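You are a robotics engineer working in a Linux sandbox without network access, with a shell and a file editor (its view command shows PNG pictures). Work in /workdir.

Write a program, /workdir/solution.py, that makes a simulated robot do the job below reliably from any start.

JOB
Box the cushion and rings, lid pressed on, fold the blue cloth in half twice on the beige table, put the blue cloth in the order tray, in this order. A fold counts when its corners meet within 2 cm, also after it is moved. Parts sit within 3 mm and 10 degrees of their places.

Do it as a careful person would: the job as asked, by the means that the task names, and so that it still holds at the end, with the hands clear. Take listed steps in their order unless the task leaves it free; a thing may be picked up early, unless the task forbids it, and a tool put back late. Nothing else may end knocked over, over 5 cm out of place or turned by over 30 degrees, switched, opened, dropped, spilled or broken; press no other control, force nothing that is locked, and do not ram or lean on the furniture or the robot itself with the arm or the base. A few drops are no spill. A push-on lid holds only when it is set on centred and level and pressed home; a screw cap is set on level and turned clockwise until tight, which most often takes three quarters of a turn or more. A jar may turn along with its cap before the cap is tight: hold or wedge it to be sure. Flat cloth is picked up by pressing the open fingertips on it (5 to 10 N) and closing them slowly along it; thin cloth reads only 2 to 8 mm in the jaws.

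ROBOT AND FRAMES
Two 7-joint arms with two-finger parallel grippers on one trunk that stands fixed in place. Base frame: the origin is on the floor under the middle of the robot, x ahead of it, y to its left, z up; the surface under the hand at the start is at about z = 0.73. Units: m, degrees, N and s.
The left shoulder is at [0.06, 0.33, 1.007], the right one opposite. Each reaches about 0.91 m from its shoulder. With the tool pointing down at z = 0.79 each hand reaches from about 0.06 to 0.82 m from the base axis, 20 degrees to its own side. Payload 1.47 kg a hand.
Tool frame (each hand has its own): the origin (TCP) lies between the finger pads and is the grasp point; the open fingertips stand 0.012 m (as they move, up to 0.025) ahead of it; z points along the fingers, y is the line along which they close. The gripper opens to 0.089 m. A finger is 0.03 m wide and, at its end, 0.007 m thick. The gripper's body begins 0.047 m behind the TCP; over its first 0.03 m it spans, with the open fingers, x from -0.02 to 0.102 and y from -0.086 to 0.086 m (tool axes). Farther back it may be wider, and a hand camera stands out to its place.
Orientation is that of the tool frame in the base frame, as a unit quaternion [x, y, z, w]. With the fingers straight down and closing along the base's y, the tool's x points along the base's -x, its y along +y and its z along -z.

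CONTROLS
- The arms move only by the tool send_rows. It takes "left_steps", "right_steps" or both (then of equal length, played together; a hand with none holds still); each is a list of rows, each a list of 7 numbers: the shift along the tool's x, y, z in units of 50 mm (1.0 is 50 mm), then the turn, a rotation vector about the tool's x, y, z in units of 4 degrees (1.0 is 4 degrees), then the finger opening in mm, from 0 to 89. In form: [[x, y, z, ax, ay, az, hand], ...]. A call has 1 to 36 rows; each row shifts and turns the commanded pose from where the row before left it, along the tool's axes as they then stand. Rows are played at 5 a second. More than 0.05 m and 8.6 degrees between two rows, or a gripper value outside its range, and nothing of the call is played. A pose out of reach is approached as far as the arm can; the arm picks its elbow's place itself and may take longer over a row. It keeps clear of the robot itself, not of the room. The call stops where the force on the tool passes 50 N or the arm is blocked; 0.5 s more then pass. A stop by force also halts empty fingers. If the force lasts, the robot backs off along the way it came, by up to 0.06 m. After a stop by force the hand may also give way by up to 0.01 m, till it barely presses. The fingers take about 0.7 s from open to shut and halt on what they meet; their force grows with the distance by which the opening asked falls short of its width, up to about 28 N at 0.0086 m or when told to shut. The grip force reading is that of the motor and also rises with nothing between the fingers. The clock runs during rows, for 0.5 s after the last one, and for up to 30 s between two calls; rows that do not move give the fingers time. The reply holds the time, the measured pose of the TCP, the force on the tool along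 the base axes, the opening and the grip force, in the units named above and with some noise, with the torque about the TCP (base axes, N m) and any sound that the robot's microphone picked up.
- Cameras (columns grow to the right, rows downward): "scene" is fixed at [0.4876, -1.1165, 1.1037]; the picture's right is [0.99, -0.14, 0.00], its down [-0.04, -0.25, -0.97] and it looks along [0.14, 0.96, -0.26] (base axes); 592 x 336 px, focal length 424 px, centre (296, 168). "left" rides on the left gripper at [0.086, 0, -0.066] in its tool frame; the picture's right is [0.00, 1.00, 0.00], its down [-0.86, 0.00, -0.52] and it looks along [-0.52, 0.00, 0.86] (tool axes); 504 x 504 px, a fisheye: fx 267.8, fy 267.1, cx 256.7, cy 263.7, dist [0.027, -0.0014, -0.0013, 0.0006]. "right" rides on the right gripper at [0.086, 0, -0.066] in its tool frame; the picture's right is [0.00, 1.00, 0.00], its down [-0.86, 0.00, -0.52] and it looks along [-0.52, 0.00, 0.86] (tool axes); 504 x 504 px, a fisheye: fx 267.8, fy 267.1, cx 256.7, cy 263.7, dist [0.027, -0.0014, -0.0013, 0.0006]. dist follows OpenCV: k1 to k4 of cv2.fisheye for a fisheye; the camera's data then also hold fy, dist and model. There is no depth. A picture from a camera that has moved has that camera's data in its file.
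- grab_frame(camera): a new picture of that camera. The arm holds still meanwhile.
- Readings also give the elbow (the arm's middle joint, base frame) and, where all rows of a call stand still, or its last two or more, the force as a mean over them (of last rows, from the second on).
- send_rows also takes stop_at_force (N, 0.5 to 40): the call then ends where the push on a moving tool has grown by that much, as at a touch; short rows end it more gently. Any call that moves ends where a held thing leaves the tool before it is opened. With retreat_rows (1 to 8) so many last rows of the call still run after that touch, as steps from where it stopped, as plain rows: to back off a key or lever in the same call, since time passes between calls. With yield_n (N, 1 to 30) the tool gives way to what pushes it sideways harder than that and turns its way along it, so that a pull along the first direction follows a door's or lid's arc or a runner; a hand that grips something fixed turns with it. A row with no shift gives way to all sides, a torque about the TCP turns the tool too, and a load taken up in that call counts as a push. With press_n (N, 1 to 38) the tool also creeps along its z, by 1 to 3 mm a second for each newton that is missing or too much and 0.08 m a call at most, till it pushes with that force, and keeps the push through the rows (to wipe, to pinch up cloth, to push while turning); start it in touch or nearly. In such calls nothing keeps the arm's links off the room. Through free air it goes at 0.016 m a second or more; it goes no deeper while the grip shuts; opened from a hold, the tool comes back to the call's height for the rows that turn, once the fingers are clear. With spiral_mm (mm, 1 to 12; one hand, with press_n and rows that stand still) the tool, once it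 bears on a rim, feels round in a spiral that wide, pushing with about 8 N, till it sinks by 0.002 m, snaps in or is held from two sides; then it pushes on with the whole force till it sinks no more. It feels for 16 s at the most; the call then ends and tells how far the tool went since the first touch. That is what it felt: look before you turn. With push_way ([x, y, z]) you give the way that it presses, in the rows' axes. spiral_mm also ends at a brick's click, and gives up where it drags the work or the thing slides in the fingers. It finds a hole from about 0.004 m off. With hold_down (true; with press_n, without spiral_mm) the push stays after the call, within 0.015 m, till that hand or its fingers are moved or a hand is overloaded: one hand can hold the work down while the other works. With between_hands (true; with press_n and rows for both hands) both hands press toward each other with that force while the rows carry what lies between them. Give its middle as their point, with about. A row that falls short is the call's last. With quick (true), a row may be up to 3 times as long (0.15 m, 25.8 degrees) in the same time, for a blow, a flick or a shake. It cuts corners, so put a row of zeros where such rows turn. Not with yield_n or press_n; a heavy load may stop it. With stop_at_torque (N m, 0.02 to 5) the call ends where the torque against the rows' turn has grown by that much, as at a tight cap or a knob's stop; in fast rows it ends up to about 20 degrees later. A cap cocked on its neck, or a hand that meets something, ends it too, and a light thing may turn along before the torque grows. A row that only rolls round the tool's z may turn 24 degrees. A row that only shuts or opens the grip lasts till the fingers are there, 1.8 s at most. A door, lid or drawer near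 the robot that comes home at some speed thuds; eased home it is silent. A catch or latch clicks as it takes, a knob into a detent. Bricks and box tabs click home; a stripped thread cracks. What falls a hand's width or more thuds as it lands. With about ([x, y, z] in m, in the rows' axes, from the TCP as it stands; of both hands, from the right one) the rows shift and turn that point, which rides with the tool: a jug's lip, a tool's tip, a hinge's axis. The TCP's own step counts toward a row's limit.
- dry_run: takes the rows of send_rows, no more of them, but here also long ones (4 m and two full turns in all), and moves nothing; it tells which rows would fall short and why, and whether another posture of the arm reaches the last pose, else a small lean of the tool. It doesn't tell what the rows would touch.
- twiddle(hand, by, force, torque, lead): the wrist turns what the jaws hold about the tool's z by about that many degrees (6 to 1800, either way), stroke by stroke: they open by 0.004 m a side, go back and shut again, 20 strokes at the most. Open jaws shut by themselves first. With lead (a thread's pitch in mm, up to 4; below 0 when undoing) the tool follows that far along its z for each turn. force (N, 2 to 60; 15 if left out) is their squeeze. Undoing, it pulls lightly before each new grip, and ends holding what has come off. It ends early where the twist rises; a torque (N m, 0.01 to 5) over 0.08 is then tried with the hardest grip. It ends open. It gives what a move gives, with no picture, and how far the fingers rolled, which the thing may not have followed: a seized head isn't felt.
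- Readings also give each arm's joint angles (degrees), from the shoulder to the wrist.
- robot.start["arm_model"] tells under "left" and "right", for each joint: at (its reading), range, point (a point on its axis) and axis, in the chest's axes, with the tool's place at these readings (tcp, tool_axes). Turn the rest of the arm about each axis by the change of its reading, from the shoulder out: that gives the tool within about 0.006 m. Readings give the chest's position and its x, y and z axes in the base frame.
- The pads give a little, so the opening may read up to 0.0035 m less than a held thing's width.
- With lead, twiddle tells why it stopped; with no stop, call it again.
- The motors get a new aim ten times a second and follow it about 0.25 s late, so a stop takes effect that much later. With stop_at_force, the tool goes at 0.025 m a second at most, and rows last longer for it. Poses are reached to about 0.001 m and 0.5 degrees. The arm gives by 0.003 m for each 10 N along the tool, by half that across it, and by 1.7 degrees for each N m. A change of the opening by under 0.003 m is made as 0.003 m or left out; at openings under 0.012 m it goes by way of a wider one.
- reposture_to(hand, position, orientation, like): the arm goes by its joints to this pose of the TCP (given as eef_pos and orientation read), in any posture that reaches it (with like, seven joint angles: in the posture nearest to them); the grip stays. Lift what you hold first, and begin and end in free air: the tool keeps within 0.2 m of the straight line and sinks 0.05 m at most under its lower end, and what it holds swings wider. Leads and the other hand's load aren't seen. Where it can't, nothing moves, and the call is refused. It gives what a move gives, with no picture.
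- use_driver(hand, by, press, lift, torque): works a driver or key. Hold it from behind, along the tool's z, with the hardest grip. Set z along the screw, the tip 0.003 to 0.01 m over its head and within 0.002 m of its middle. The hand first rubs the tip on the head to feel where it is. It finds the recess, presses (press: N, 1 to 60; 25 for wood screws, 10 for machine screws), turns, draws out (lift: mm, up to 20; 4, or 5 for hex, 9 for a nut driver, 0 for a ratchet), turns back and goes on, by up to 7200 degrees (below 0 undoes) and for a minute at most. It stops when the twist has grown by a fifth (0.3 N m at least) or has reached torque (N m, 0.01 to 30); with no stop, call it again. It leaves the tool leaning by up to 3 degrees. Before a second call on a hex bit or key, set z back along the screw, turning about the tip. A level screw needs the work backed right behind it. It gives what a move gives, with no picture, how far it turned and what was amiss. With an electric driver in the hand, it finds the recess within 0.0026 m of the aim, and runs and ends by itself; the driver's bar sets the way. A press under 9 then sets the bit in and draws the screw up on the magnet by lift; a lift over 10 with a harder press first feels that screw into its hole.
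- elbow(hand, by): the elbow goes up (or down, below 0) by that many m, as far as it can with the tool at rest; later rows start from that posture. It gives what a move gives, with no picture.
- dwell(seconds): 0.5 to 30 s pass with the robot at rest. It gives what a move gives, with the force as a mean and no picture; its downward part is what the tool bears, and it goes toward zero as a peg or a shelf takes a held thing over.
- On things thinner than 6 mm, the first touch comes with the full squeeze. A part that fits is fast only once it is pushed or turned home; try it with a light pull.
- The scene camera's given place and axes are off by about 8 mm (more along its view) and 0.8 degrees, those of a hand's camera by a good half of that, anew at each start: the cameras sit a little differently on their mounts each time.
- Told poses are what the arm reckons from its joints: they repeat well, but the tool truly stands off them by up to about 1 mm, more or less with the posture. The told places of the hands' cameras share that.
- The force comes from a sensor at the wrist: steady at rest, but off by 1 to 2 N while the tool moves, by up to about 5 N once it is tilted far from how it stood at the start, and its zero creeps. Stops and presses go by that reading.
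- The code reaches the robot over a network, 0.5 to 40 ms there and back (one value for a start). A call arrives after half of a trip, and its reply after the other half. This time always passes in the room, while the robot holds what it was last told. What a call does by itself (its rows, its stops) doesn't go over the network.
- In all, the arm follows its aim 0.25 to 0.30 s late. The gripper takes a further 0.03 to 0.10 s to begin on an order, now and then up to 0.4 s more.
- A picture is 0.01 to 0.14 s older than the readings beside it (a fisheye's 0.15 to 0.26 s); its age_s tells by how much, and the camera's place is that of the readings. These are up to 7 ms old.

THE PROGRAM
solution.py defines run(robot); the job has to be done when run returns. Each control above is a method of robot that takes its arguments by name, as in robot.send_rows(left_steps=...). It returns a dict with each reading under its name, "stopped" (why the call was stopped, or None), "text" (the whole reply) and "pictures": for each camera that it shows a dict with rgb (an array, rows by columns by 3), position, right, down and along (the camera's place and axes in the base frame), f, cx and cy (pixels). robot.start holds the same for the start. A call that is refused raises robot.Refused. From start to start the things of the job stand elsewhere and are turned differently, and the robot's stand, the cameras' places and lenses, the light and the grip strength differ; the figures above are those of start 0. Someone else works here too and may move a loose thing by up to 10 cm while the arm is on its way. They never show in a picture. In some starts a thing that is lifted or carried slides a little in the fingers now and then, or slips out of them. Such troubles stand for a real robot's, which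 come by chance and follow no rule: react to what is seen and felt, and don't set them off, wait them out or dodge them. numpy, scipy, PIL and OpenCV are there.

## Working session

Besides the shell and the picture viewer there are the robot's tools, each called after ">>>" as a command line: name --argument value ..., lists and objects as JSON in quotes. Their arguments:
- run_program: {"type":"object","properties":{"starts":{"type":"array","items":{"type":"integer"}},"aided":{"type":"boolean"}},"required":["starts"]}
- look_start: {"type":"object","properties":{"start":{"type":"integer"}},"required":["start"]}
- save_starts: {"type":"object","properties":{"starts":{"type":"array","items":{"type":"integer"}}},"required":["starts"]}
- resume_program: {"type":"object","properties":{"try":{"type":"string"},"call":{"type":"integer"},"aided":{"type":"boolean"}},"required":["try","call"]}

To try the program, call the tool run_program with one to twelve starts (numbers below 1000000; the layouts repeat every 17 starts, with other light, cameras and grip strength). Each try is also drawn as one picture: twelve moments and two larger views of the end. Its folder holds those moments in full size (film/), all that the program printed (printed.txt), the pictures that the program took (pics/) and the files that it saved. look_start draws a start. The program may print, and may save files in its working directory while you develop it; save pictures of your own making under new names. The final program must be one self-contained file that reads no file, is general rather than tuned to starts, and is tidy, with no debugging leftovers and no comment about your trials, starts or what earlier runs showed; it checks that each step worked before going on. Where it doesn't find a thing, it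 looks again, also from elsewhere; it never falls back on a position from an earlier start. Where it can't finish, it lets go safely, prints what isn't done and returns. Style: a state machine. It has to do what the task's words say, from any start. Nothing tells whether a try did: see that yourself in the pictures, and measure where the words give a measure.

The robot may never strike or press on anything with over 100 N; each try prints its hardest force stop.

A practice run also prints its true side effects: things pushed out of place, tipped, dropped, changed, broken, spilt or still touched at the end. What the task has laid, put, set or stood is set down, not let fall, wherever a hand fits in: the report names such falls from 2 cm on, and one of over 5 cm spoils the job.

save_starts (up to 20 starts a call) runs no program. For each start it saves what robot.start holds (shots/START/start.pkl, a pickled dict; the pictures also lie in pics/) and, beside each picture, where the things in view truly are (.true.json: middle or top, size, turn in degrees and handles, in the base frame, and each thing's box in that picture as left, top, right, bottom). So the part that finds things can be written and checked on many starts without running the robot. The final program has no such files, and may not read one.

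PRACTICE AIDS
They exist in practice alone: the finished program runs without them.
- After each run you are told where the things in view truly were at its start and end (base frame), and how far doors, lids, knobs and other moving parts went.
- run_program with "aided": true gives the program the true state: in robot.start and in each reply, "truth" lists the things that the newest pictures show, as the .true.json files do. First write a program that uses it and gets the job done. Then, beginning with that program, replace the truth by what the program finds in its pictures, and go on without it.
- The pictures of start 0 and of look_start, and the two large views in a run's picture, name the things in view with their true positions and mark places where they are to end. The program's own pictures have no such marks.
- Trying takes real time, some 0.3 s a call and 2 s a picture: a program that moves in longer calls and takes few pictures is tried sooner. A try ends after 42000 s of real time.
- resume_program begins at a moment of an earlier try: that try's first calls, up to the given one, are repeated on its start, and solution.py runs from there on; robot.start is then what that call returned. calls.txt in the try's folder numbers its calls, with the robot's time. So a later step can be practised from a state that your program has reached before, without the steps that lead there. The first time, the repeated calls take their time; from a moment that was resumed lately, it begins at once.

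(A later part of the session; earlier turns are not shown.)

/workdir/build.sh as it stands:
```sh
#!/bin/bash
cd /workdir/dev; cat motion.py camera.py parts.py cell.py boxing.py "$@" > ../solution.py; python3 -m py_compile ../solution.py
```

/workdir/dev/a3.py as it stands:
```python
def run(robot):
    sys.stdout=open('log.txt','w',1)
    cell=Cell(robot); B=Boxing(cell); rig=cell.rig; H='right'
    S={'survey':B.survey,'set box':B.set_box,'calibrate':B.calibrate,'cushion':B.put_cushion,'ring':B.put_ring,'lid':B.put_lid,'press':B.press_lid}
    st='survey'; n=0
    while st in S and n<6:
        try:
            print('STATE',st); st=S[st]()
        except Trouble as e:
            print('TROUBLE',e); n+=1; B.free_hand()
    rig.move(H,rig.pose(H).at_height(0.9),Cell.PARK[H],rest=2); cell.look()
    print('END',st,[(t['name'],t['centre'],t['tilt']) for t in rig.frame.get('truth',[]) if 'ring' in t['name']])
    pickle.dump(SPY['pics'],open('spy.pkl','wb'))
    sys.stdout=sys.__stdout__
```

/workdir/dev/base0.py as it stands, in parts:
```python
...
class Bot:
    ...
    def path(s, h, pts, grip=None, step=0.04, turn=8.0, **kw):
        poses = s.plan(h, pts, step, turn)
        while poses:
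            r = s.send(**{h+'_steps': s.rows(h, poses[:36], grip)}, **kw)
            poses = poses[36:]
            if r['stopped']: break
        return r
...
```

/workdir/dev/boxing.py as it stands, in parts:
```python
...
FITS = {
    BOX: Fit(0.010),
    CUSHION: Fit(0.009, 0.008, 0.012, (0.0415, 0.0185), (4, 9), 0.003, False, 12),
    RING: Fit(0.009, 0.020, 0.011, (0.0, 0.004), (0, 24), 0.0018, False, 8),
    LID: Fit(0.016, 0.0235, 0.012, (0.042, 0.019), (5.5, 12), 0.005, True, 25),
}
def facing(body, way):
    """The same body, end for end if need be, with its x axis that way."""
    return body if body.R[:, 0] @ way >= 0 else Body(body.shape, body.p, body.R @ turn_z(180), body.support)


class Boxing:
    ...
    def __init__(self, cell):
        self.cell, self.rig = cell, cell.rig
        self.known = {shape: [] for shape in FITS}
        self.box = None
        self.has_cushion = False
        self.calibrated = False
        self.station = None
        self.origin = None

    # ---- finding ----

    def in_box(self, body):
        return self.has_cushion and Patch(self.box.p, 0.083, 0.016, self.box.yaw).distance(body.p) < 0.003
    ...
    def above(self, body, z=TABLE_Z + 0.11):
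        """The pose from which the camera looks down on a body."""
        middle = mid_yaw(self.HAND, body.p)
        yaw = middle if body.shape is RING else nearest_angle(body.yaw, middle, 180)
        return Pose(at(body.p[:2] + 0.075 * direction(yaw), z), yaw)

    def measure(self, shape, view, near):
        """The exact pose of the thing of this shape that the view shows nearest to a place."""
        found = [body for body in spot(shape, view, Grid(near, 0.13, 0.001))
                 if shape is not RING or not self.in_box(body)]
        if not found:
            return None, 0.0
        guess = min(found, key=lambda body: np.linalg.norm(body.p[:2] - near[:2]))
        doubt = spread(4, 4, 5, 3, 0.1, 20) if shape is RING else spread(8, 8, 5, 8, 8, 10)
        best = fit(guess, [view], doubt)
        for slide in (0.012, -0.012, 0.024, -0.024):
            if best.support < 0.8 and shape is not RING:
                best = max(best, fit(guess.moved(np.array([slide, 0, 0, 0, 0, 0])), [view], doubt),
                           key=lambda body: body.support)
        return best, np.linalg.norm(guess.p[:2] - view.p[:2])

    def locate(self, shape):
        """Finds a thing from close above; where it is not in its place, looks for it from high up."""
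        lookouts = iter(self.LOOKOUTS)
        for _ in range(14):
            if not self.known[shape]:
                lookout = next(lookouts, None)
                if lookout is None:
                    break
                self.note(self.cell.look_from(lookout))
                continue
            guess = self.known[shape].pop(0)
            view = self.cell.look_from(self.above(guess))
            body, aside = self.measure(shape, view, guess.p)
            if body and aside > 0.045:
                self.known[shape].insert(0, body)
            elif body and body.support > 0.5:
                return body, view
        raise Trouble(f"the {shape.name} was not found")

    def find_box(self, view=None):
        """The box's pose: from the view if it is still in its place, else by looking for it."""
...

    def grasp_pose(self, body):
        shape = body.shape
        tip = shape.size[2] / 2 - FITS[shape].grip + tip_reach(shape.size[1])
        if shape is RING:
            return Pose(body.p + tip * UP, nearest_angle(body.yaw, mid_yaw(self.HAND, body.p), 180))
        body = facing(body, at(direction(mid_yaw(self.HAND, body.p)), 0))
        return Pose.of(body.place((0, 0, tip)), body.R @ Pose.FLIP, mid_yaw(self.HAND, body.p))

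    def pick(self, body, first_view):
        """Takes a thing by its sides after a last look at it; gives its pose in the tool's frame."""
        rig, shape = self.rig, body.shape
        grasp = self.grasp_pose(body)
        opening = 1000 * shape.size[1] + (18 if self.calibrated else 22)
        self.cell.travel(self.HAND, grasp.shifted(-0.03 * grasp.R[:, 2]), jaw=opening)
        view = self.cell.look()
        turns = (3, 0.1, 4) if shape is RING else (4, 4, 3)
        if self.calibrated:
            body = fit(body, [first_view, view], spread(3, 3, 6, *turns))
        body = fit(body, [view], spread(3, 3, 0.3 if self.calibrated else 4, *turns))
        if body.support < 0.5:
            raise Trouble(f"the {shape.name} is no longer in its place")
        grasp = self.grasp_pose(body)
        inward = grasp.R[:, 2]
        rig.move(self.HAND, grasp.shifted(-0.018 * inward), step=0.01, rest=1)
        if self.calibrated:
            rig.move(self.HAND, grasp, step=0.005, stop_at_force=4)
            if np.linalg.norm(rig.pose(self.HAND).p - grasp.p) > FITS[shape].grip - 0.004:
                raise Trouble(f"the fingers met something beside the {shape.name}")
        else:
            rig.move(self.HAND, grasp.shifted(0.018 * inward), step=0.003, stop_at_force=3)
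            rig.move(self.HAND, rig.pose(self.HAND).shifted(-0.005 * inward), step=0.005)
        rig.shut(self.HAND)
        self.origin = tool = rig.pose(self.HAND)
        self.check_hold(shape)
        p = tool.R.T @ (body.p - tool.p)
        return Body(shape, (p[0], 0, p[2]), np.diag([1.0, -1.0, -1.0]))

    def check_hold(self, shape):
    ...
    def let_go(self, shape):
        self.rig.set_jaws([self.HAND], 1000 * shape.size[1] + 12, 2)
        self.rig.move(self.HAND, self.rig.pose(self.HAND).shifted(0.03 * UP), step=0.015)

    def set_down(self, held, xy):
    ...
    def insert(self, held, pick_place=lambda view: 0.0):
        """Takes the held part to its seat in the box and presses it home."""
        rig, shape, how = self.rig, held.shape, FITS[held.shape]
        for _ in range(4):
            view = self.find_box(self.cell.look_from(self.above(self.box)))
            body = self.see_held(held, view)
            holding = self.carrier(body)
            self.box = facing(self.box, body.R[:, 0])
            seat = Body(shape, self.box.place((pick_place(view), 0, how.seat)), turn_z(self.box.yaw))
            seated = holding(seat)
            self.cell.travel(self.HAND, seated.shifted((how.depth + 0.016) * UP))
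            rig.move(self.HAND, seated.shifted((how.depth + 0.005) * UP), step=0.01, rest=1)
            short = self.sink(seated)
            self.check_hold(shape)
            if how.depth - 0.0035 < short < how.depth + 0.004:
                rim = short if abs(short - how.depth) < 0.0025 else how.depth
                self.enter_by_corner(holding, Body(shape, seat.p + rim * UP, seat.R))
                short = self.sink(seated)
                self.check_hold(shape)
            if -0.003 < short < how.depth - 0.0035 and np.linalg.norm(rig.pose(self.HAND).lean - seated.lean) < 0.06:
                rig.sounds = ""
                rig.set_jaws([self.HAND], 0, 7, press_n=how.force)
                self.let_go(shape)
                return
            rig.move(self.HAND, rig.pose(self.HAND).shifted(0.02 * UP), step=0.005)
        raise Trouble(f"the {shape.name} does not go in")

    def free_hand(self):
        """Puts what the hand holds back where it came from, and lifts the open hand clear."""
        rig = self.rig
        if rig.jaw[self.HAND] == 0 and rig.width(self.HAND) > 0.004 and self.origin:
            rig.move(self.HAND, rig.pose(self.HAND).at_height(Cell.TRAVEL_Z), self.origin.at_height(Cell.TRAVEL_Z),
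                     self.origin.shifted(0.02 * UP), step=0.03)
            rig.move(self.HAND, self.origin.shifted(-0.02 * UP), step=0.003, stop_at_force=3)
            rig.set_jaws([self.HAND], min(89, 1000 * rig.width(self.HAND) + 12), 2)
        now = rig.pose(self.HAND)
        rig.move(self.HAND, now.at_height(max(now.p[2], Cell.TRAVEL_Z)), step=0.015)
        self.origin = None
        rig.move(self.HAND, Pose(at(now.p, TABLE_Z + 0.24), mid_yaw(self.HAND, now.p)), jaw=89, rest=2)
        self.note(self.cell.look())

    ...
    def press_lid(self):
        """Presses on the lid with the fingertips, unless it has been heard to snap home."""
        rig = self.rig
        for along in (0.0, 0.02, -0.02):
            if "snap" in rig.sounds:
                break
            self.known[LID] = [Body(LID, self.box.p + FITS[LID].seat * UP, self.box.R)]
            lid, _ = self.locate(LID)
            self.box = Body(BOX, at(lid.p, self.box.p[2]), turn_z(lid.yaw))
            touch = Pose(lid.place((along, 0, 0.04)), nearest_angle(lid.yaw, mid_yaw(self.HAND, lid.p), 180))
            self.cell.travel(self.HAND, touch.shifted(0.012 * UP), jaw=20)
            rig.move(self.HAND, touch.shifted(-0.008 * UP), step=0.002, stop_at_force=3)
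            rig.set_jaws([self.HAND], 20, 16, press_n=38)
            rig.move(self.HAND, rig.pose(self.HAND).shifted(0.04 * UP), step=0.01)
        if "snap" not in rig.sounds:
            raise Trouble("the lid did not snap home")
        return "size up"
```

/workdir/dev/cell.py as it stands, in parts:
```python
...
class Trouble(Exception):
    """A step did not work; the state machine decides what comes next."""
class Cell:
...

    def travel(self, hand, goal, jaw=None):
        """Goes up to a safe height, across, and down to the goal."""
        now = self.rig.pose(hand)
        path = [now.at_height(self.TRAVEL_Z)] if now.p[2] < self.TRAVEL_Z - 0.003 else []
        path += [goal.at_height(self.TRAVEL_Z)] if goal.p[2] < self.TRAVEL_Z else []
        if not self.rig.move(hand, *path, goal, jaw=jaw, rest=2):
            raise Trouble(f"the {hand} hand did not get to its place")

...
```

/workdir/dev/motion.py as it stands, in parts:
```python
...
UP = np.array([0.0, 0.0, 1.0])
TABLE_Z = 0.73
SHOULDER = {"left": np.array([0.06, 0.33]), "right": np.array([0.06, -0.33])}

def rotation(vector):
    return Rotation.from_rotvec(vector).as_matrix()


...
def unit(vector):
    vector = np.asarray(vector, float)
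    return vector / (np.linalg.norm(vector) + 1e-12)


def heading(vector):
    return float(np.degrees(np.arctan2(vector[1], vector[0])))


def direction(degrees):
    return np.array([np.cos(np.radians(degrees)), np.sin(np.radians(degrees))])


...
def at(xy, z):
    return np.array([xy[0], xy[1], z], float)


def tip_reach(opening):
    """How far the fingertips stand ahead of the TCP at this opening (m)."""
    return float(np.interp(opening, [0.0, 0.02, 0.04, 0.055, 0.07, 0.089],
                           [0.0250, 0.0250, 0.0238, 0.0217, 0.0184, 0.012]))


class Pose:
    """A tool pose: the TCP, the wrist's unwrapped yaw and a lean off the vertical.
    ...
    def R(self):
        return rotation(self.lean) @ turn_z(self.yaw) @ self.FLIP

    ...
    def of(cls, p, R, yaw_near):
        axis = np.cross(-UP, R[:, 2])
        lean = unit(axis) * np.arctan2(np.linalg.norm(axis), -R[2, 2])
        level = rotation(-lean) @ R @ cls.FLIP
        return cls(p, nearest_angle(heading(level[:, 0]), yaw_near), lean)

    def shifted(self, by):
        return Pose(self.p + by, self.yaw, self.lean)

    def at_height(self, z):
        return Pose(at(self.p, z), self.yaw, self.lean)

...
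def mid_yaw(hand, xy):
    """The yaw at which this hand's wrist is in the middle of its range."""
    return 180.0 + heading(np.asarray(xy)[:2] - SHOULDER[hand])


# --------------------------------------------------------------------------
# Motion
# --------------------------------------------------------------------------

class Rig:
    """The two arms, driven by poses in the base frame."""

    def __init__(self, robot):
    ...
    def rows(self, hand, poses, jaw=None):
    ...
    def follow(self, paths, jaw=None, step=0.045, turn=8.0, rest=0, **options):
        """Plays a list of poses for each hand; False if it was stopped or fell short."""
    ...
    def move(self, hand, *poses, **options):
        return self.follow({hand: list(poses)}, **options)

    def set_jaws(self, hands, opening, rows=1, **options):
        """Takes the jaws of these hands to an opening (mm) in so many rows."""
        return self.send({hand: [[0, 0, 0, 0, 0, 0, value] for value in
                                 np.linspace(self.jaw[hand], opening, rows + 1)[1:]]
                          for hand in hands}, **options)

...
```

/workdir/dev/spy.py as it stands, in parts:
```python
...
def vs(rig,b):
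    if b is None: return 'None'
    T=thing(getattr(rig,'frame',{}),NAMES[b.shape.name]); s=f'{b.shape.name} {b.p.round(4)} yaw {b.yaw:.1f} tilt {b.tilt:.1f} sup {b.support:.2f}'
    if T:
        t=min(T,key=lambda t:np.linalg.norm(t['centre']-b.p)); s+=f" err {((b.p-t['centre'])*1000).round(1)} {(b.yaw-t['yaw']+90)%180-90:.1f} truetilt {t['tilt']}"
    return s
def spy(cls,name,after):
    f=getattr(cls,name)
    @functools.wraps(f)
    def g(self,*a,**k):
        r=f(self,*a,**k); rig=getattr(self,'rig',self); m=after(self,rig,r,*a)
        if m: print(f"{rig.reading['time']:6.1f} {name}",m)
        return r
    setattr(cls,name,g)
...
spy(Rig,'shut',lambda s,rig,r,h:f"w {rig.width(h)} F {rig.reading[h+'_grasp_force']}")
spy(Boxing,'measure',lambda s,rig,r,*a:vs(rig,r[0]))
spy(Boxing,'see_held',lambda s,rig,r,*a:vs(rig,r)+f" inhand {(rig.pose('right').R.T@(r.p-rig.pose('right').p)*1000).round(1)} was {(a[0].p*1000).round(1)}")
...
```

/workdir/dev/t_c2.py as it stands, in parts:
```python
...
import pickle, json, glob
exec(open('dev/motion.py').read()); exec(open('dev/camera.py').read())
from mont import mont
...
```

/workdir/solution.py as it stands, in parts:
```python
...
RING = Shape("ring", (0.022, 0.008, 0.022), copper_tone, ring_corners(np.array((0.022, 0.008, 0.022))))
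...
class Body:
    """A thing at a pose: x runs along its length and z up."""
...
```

```bash
cd /workdir && awk '$1>=112 && $1<=152 || /STATE|TROUBLE/' runs/019_start3/log.txt | cut -c1-190 | sed -n 6,32p; echo; awk '$1>=45 && $1<=75' runs/019_start2/log.txt | cut -c1-190; grep END runs/019_start9/log.txt; awk '$1>=150 && $1<=192' runs/019_start5/log.txt | cut -c1-250
```

```text
STATE cushion
STATE ring
STATE ring
 117.2 find_box box [ 0.4531 -0.3455  0.7377] yaw 2.7 tilt 0.3 sup 0.00 err [ 0.1  0.5 -0.3] 0.7 truetilt 0
 117.2 empty_pockets [0.0, 0.0263]
 118.8 measure ring [ 0.3237 -0.3561  0.7415] yaw -47.5 tilt 0.2 sup 1.00 err [-0.3  0.9  0.5] 0.5 truetilt 0
 125.0 shut w 0.0081 F 25.0
 126.4 send {'stopped in row 6 (right hand)': 'the held thing left the tool; the commanded pose is now the measured one'} stopped in row 6 (right hand): the held thing left the tool; the com
TROUBLE the right hand did not get to its place
STATE ring
 130.5 find_box box [ 0.4539 -0.3457  0.7377] yaw 2.6 tilt 0.2 sup 0.00 err [ 0.9  0.3 -0.3] 0.6 truetilt 0
 130.5 empty_pockets [0.0, 0.0263]
 132.2 measure ring [ 0.3309 -0.3537  0.7416] yaw -41.0 tilt 0.1 sup 1.00 err [-0.1  0.3  0.6] 0.0 truetilt 14
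 138.1 shut w 0.0081 F 25.0
 140.6 find_box box [ 0.4533 -0.3458  0.738 ] yaw 2.7 tilt 0.1 sup 0.00 err [0.3 0.2 0. ] 0.7 truetilt 0
 140.6 see_held ring [ 0.3789 -0.3493  0.814 ] yaw 2.4 tilt 0.2 sup 0.85 err [-1.1  0.7 -1. ] 0.4 truetilt 14 inhand [ 0.2  0.  26.2] was [ 0.1  0.  25.8]
 140.6 empty_pockets [0.0, 0.0263]
 146.2 sink short -0.5 off [-0.2  0. ] stop True
STATE ring
TROUBLE the right hand did not get to its place
STATE ring
TROUBLE the right hand did not get to its place
STATE ring
TROUBLE the right hand did not get to its place
STATE ring
TROUBLE the right hand did not get to its place

  45.0 calibrate [ 1.5  1.3 -3.9] [-0.22  0.6   0.21]
  49.5 measure cushion [ 0.4023 -0.1997  0.7517] yaw 137.8 tilt 0.3 sup 1.00 err [0.3 0.3 0.7] -0.2 truetilt 0
  55.4 shut w 0.0372 F 27.9
  56.5 send {'stopped in row 4 (right hand)': 'the held thing left the tool; the commanded pose is now the measured one'} stopped in row 4 (right hand): the held thing left the tool; the com
  62.7 measure cushion [ 0.3976 -0.2004  0.7515] yaw 135.8 tilt 12.3 sup 0.99 err [-0.4  0.6  0.5] -0.2 truetilt 12
  68.5 shut w 0.0372 F 27.7
  71.1 find_box box [ 0.6072 -0.3147  0.7377] yaw 0.4 tilt 0.1 sup 0.00 err [ 0.2  0.3 -0.3] 0.4 truetilt 0
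  71.1 see_held cushion [ 0.5294 -0.3126  0.8144] yaw -0.4 tilt 1.0 sup 0.68 err [-0.6  0.4  0.4] 0.6 truetilt 1 inhand [ 0.2 -0.5 26.9] was [ 0.7  0.  26.2]
END size up [('ring box', [0.575, -0.392, 0.738], 0), ('ring cushion', [0.575, -0.392, 0.746], 0), ('copper ring', [0.575, -0.392, 0.758], 3), ('copper ring', [0.602, -0.392, 0.758], 0), ('copper ring', [0.548, -0.393, 0.758], 0), ('ring box lid', [0.575, -0.392, 0.762], 0)]
 150.6 sink short 11.6 off [0.5 0.3] stop True
 158.7 enter_by_corner stop False F [-0.2  0.3  0.2]
 160.2 send {'heard': 'snap'} 
 160.2 sink short -0.0 off [-4.5 -5.4] stop True
 166.6 measure lid [ 0.4217 -0.3653  0.7613] yaw 0.1 tilt 0.0 sup 1.00 err [-0.3 -0.3 -0.7] 0.1 truetilt 0
 171.6 send {'stopped in row 3 (right hand)': 'the force on the tool passed its limit at 58 N (the readings are from after the stop); the commanded pose is now the measured one'} stopped in row 3 (right hand): the force on the tool passed its limit a
 174.5 measure lid [ 0.4304 -0.3653  0.7611] yaw 0.0 tilt 0.3 sup 1.00 err [-0.6  0.7 -0.9] 0.0 truetilt 0
 183.5 send {'stopped in row 4 (right hand)': 'the held thing left the tool; the commanded pose is now the measured one'} stopped in row 4 (right hand): the held thing left the tool; the commanded pose is now the measured one
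 185.2 measure lid [ 0.4314 -0.3651  0.7614] yaw -0.3 tilt 0.3 sup 1.00 err [-0.6  0.9 -0.6] -0.3 truetilt 0
 190.5 send {'stopped in row 4 (right hand)': 'the force on the tool passed its limit at 56 N (the readings are from after the stop); the commanded pose is now the measured one'} stopped in row 4 (right hand): the force on the tool passed its limit a
```

```bash
cd /workdir && cat > dev/a6.py <<'EOF'
def run(robot):
    cell=Cell(robot); rig=cell.rig; H='right'
    rig.follow({hand: [pose] for hand, pose in Cell.PARK.items()}, jaw=89, rest=2)
    def dry(*poses):
        return robot.dry_run(right_steps=[[float(v) for v in r] for r in rig.rows(H,list(poses))])
    r=dry(Pose((0.4,-0.33,0.8),180)); print({k:v for k,v in r.items() if k!='text' and not k.startswith(('left','right_','chest'))}); print(r['text'][:600])
    r=dry(Pose((0.4,-0.33,0.8),180),Pose((0.15,-0.33,0.8),180)); print({k:v for k,v in r.items() if k!='text' and not k.startswith(('left','right_','chest'))})
    import pickle; out=[]
    for z in (0.76,0.80,0.84,0.9,1.0):
        for yaw in (90,180,270):
            for lean in (0,):
                rr=np.arange(0.30,0.07,-0.01)
                r=dry(Pose((0.4,-0.33,z),yaw),*[Pose((0.06+x,-0.33,z),yaw) for x in rr])
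                out.append((z,yaw,{k:v for k,v in r.items() if k not in('pictures',)}))
    pickle.dump(out,open('dry.pkl','wb'))
EOF
./build.sh a6.py
```

```text
(no output)
```

>>> run_program --starts '[0]' --aided true

```text
start 0: the program ran to its end; ended at 6 s after 18 calls; force stops 0; side effects: none; picture: runs/020_start0/film.png
truly, at the start (base frame, m): ring box middle [0.346, -0.172, 0.746], turned 132.0 degrees; ring cushion middle [0.556, -0.238, 0.742], turned -166.0 degrees; copper ring middle [0.394, -0.297, 0.75], turned -97.0 degrees; copper ring middle [0.593, -0.387, 0.741], turned 5.0 degrees; copper ring middle [0.251, -0.288, 0.741], turned -143.0 degrees; ring box lid middle [0.422, -0.386, 0.754], turned 14.0 degrees; blue cloth middle [0.414, 0.066, 0.751], its own corners [[0.482, 0.007, 0.731], [0.414, 0.086, 0.731], [0.319, 0.152, 0.731], [0.475, 0.034, 0.736]], 18% lying open; beige table top [0.596, 0.052, 0.73], turned 90.0 degrees; order tray top [0.431, 0.35, 0.734], turned -103.0 degrees; grey work board middle [0.366, -0.298, 0.737], turned -90.0 degrees; order tray middle [0.431, 0.35, 0.744], turned -103.0 degrees
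truly, at the end (base frame, m): ring box middle [0.346, -0.172, 0.746], turned 132.0 degrees; ring cushion middle [0.556, -0.238, 0.742], turned -166.0 degrees; copper ring middle [0.394, -0.297, 0.75], turned -97.0 degrees; copper ring middle [0.593, -0.387, 0.741], turned 5.0 degrees; copper ring middle [0.251, -0.288, 0.741], turned -143.0 degrees; ring box lid middle [0.422, -0.386, 0.754], turned 14.0 degrees; blue cloth middle [0.414, 0.066, 0.751], its own corners [[0.482, 0.007, 0.731], [0.414, 0.086, 0.731], [0.319, 0.152, 0.731], [0.475, 0.034, 0.736]], 18% lying open; beige table top [0.596, 0.052, 0.73], turned 90.0 degrees; order tray top [0.431, 0.35, 0.734], turned -103.0 degrees; order tray middle [0.431, 0.35, 0.744], turned -103.0 degrees; grey work board middle [0.366, -0.298, 0.737], turned -90.0 degrees
.152, 0.731], [0.475, 0.034, 0.736]], 'lies_open': 0.18}, {'name': 'beige table', 'top': [0.596, 0.052, 0.73], 'size': [1.117, 0.79], 'yaw': 90.0}, {'name': 'order tray', 'top': [0.431, 0.35, 0.734], 'size': [0.228, 0.228], 'yaw': -103.0}, {'name': 'order tray', 'centre': [0.431, 0.35, 0.744], 'size': [0.235, 0.235, 0.028], 'yaw': -103.0, 'tilt': 0, 'foot_top_z': [0.73, 0.758]}, {'name': 'grey work board', 'centre': [0.366, -0.298, 0.737], 'size': [0.24, 0.2, 0.015], 'yaw': -90.0, 'tilt': 0, 'foot_top_z': [0.73, 0.745]}], 'pictures': {}}
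every row is in reach
{'stopped': None, 'right hand would fall short': 'row 2 (row 2: joint 4 at its end (1 is at the shoulder); short by 0.076 m and 0.0 degrees; no clear posture reaches the last pose from here; it does with the tool turned by [0.0, 30.0, 0.0] degrees about the base axes)', 'truth': [{'name': 'ring box', 'centre': [0.346, -0.172, 0.746], 'size': [0.09, 0.044, 0.016], 'yaw': 132.0, 'tilt': 10, 'foot_top_z': [0.73, 0.762]}, {'name': 'ring cushion', 'centre': [0.556, -0.238, 0.742], 'size': [0.083, 0.037, 0.024], 'yaw': -166.0, 'tilt': 0, 'foot_top_z': [0.73, 0.754]}, {'name': 'copper ring', 'centre': [0.394, -0.297, 0.75], 'size': [0.022, 0.008, 0.022], 'yaw': -97.0, 'tilt': 0, 'foot_top_z': [0.739, 0.761]}, {'name': 'copper ring', 'centre': [0.593, -0.387, 0.741], 'size': [0.022, 0.008, 0.022], 'yaw': 5.0, 'tilt': 0, 'foot_top_z': [0.73, 0.752]}, {'name': 'copper ring', 'centre': [0.251, -0.288, 0.741], 'size': [0.022, 0.008, 0.022], 'yaw': -143.0, 'tilt': 0, 'foot_top_z': [0.73, 0.752]}, {'name': 'ring box lid', 'centre': [0.422, -0.386, 0.754], 'size': [0.09, 0.044, 0.031], 'yaw': 14.0, 'tilt': 0, 'foot_top_z': [0.739, 0.77]}, {'name': 'blue cloth', 'centre': [0.414, 0.066, 0.751], 'corners': [[0.319, 0.152, 0.731], [0.431, -0.045, 0.731], [0.484, -0.017, 0.74], [0.392, 0.15, 0.756]], 'top_z': 0.815, 'own_corners': [[0.482, 0.007, 0.731], [0.414, 0.086, 0.731], [0.319, 0.152, 0.731], [0.475, 0.034, 0.736]], 'lies_open': 0.18}, {'name': 'beige table', 'top': [0.596, 0.052, 0.73], 'size': [1.117, 0.79], 'yaw': 90.0}, {'name': 'order tray', 'top': [0.431, 0.35, 0.734], 'size': [0.228, 0.228], 'yaw': -103.0}, {'name': 'order tray', 'centre': [0.431, 0.35, 0.744], 'size': [0.235, 0.235, 0.028], 'yaw': -103.0, 'tilt': 0, 'foot_top_z': [0.73, 0.758]}, {'name':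 'grey work board', 'centre': [0.366, -0.298, 0.737], 'size': [0.24, 0.2, 0.015], 'yaw': -90.0, 'tilt': 0, 'foot_top_z': [0.73, 0.745]}], 'pictures': {}}
```

```bash
cd /workdir && python3 - <<'EOF'
import pickle,re,numpy as np
for z,yaw,r in pickle.load(open('runs/020_start0/dry.pkl','rb')):
    t=r.get('right hand would fall short','')
    m=re.findall(r'row (\d+): (joint[^(]*)',t)
    print(z,yaw,(round(0.30-0.01*(int(m[0][0])-2),2),m[0][1]) if m else t[:100])
s=pickle.load(open('shots/0/start.pkl','rb'))
for h in ('left','right'):
    m=s['arm_model'][h]; print(h, {k:(v if k!='joints' else '') for k,v in m.items()} if isinstance(m,dict) else m)
    if isinstance(m,dict) and 'joints' in m:
        for j in m['joints']: print('  ',j)
EOF
```

```text
0.76 90 (0.17, 'joint 4 at its end ')
0.76 180 (0.17, 'joint 4 at its end ')
0.76 270 (0.17, 'joint 4 at its end ')
0.8 90 (0.16, 'joint 4 at its end ')
0.8 180 (0.16, 'joint 4 at its end ')
0.8 270 (0.16, 'joint 4 at its end ')
0.84 90 row 18, 19, 20, 21, 22, 23, 24 (row 18: the arm would meet the robot's body; short by 0.011 m and 0.
0.84 180 (0.13, 'joint 2, 4 at its end ')
0.84 270 row 18, 19, 20, 21, 22, 23, 24 (row 18: the arm would meet the robot's body; short by 0.011 m and 0.
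0.9 90 row 18, 19, 20, 21, 22, 23, 24 (row 18: the arm would meet the robot's body; short by 0.008 m and 0.
0.9 180 row 20, 21, 22, 23, 24 (row 20: the arm would meet the robot's body; short by 0.011 m and 0.0 degree
0.9 270 row 18, 19, 20, 21, 22, 23, 24 (row 18: the arm would meet the robot's body; short by 0.01 m and 0.0
1.0 90 row 19, 20, 21, 22, 23, 24 (row 19: the arm would meet the robot's body; short by 0.005 m and 0.0 de
1.0 180 
1.0 270 row 19, 20, 21, 22, 23, 24 (row 19: the arm would meet the robot's body; short by 0.009 m and 0.0 de
left {'at': [28.76, -3.58, 2.46, 109.46, 0.15, 74.09, -148.88], 'range': [[-175.0, 175.0], [-116.0, 118.0], [-175.0, 175.0], [-3.0, 181.0], [-175.0, 175.0], [-95.0, 178.0], [-175.0, 175.0]], 'point': [[0.06, 0.33, 0.0], [0.06, 0.33, 0.0], [0.044, 0.3388, 0.2924], [0.0888, 0.3116, 0.2957], [0.3887, 0.13, 0.2765], [0.3887, 0.13, 0.2765], [0.4537, 0.0906, 0.1795]], 'axis': [[0.0, 0.0, -1.0], [0.4811, 0.8767, 0.0], [0.0547, -0.03, -0.9981], [0.5182, 0.8553, 0.0027], [-0.8229, 0.4978, 0.2738], [0.5176, 0.8556, 0.0001], [-0.0003, 0.0, 1.0]], 'slides': [False, False, False, False, False, False, False], 'tcp': [0.4538, 0.0906, 0.0297], 'tool_axes': [[-1.0, 0.0008, -0.0003], [0.0008, 1.0, 0.0], [0.0003, 0.0, -1.0]]}
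right {'at': [75.04, -27.08, -61.06, 122.92, -24.69, 72.6, -155.36], 'range': [[-175.0, 175.0], [-116.0, 118.0], [-175.0, 175.0], [-3.0, 181.0], [-175.0, 175.0], [-95.0, 178.0], [-175.0, 175.0]], 'point': [[0.06, -0.33, 0.0], [0.06, -0.33, 0.0], [0.0256, -0.4589, 0.2609], [0.0758, -0.4489, 0.2724], [0.4054, -0.3329, 0.2373], [0.4054, -0.3329, 0.2373], [0.4744, -0.3012, 0.1403]], 'axis': [[0.0, 0.0, 1.0], [-0.9661, 0.2582, 0.0], [-0.1175, -0.4398, 0.8904], [-0.2663, 0.8777, 0.3984], [0.867, 0.3988, -0.2989], [-0.4179, 0.9085, -0.0002], [0.0001, -0.0001, -1.0]], 'slides': [False, False, False, False, False, False, False], 'tcp': [0.4744, -0.3012, -0.0095], 'tool_axes': [[-1.0, -0.0011, -0.0001], [-0.0011, 1.0, -0.0001], [0.0001, -0.0001, -1.0]]}
```

```bash
cd /workdir && python3 - <<'EOF'
s=open('dev/motion.py').read()
s=s.replace('''    return 180.0 + heading(np.asarray(xy)[:2] - SHOULDER[hand])
''','''    return 180.0 + heading(np.asarray(xy)[:2] - SHOULDER[hand])


def in_reach(hand, pose):
    """Whether the wrist would be neither too near the shoulder nor too far from it."""
    along = pose.R[:, 2]
    wrist = pose.p - 0.247 * along - at(SHOULDER[hand], SHOULDER_Z)
    wrist -= 0.076 * unit(wrist - (wrist @ along) * along)
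    return 0.108 < np.linalg.norm(wrist) < 0.635
''')
s=s.replace('''SHOULDER = {"left"''','''SHOULDER_Z = 1.007
SHOULDER = {"left"''')
open('dev/motion.py','w').write(s)

s=open('dev/cell.py').read()
s=s.replace('''raise Trouble(f"the {hand} hand did not get to its place")''','''raise Trouble(self.rig.reading["stopped"] or f"the {hand} hand cannot reach its place")''')
open('dev/cell.py','w').write(s)

s=open('dev/boxing.py').read()
s=s.replace('''        return Pose(at(body.p[:2] + 0.075 * direction(yaw), z), yaw)
''','''        out = body.p[:2] + 0.075 * direction(yaw) - SHOULDER[self.HAND]
        return Pose(at(SHOULDER[self.HAND] + unit(out) * np.clip(np.linalg.norm(out), 0.175, 0.69), z), yaw)
''')
s=s.replace('''        if not found:
            return None, 0.0
''','''        if not found:
            return None
''')
s=s.replace('''        return best, np.linalg.norm(guess.p[:2] - view.p[:2])
''','''        return best
''')
s=s.replace('''            body, aside = self.measure(shape, view, guess.p)
            if body and aside > 0.045:''','''            body = self.measure(shape, view, guess.p)
            if body and np.linalg.norm(body.p[:2] - guess.p[:2]) > 0.035:''')
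a=s.index('    def grasp_pose'); b=s.index('    def pick(')
s=s[:a]+'''    def grasp_pose(self, body):
        """The pose that takes a thing by its sides, square to it as far as the arm's reach allows."""
        shape, middle = body.shape, mid_yaw(self.HAND, body.p)
        tips = body.p + (shape.size[2] / 2 - FITS[shape].grip) * (UP if shape is RING else body.R[:, 2])
        square = Pose.of(tips, facing(body, at(direction(middle), 0)).R @ Pose.FLIP, middle)
        inward = np.cross(UP, at(direction(middle), 0)) * -np.radians(8)
        for lean in (square.lean * (shape is not RING), np.zeros(3), inward):
            pose = Pose(tips, square.yaw, lean)
            pose = pose.shifted(-tip_reach(shape.size[1]) * pose.R[:, 2])
            if in_reach(self.HAND, pose):
                return pose
        raise Trouble(f"the {shape.name} is out of reach")

'''+s[b:]
s=s.replace('''        p = tool.R.T @ (body.p - tool.p)
        return Body(shape, (p[0], 0, p[2]), np.diag([1.0, -1.0, -1.0]))
''','''        p, up = tool.R.T @ (body.p - tool.p), tool.R.T @ (UP if shape is RING else body.R[:, 2])
        return Body(shape, (p[0], 0, p[2]), rotation([0, np.arctan2(-up[0], -up[2]), 0]) @ np.diag([1.0, -1.0, -1.0]))
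''')
s=s.replace('''        for _ in range(4):
            view = self.find_box(''','''        rig.sounds = ""
        for _ in range(4):
            view = self.find_box(''')
s=s.replace('''                rig.sounds = ""
                rig.set_jaws([self.HAND], 0, 7''','''                rig.set_jaws([self.HAND], 0, 7''')
s=s.replace('''            rig.set_jaws([self.HAND], 20, 16, press_n=38)
            rig.move(self.HAND, rig.pose(self.HAND).shifted(0.04 * UP), step=0.01)
''','''            for force in (14, 26, 33, 38):
                if "snap" not in rig.sounds:
                    rig.set_jaws([self.HAND], 20, 8, press_n=force)
            self.cell.rise(self.HAND)
''')
s=s.replace('''        now = rig.pose(self.HAND)
        rig.move(self.HAND, now.at_height(max(now.p[2], Cell.TRAVEL_Z)), step=0.015)
        self.origin = None
        rig.move(self.HAND, Pose(at(now.p, TABLE_Z + 0.24), mid_yaw(self.HAND, now.p)), jaw=89, rest=2)
''','''        self.origin = None
        self.cell.rise(self.HAND)
        now = rig.pose(self.HAND)
        rig.move(self.HAND, Pose(at(now.p, TABLE_Z + 0.24), mid_yaw(self.HAND, now.p)), jaw=89, rest=2)
''')
s=s.replace('''        self.rig.move(self.HAND, self.rig.pose(self.HAND).shifted(0.03 * UP), step=0.015)
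''','''        self.origin = None
        self.cell.rise(self.HAND)
''')
open('dev/boxing.py','w').write(s)
s=open('dev/cell.py').read()
s=s.replace('''    def travel(self''','''    def rise(self, hand):
        """Lifts an empty hand straight up to a safe height."""
        for _ in range(3):
            now = self.rig.pose(hand)
            if now.p[2] > self.TRAVEL_Z - 0.003 or self.rig.move(hand, now.at_height(self.TRAVEL_Z), step=0.02):
                return

    def travel(self''')
open('dev/cell.py','w').write(s)
s=open('dev/spy.py').read()
s=s.replace("vs(rig,r[0]))","vs(rig,r))")
open('dev/spy.py','w').write(s)
EOF
python3 - <<'EOF'
import sys; sys.path.insert(0,'/workdir')
import subprocess; subprocess.run(['/workdir/build.sh'])
import solution as S, numpy as np
# sanity: inward lean must move the wrist outward; in-hand pitch sign
m=S.mid_yaw('right',(0.22,-0.33)); inward=np.cross(S.UP,S.at(S.direction(m),0))*-np.radians(8)
print(S.Pose((0.22,-0.33,0.76),180,inward).R[:,2])
up=np.array([0.2,0,-0.98]); print((S.rotation([0,np.arctan2(-up[0],-up[2]),0])@np.diag([1.,-1,-1]))[:,2])
EOF
./build.sh spy.py a3.py
```

```text
[-1.39173101e-01  1.70437893e-17 -9.90268069e-01]
[ 0.19996001  0.         -0.97980406]
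```

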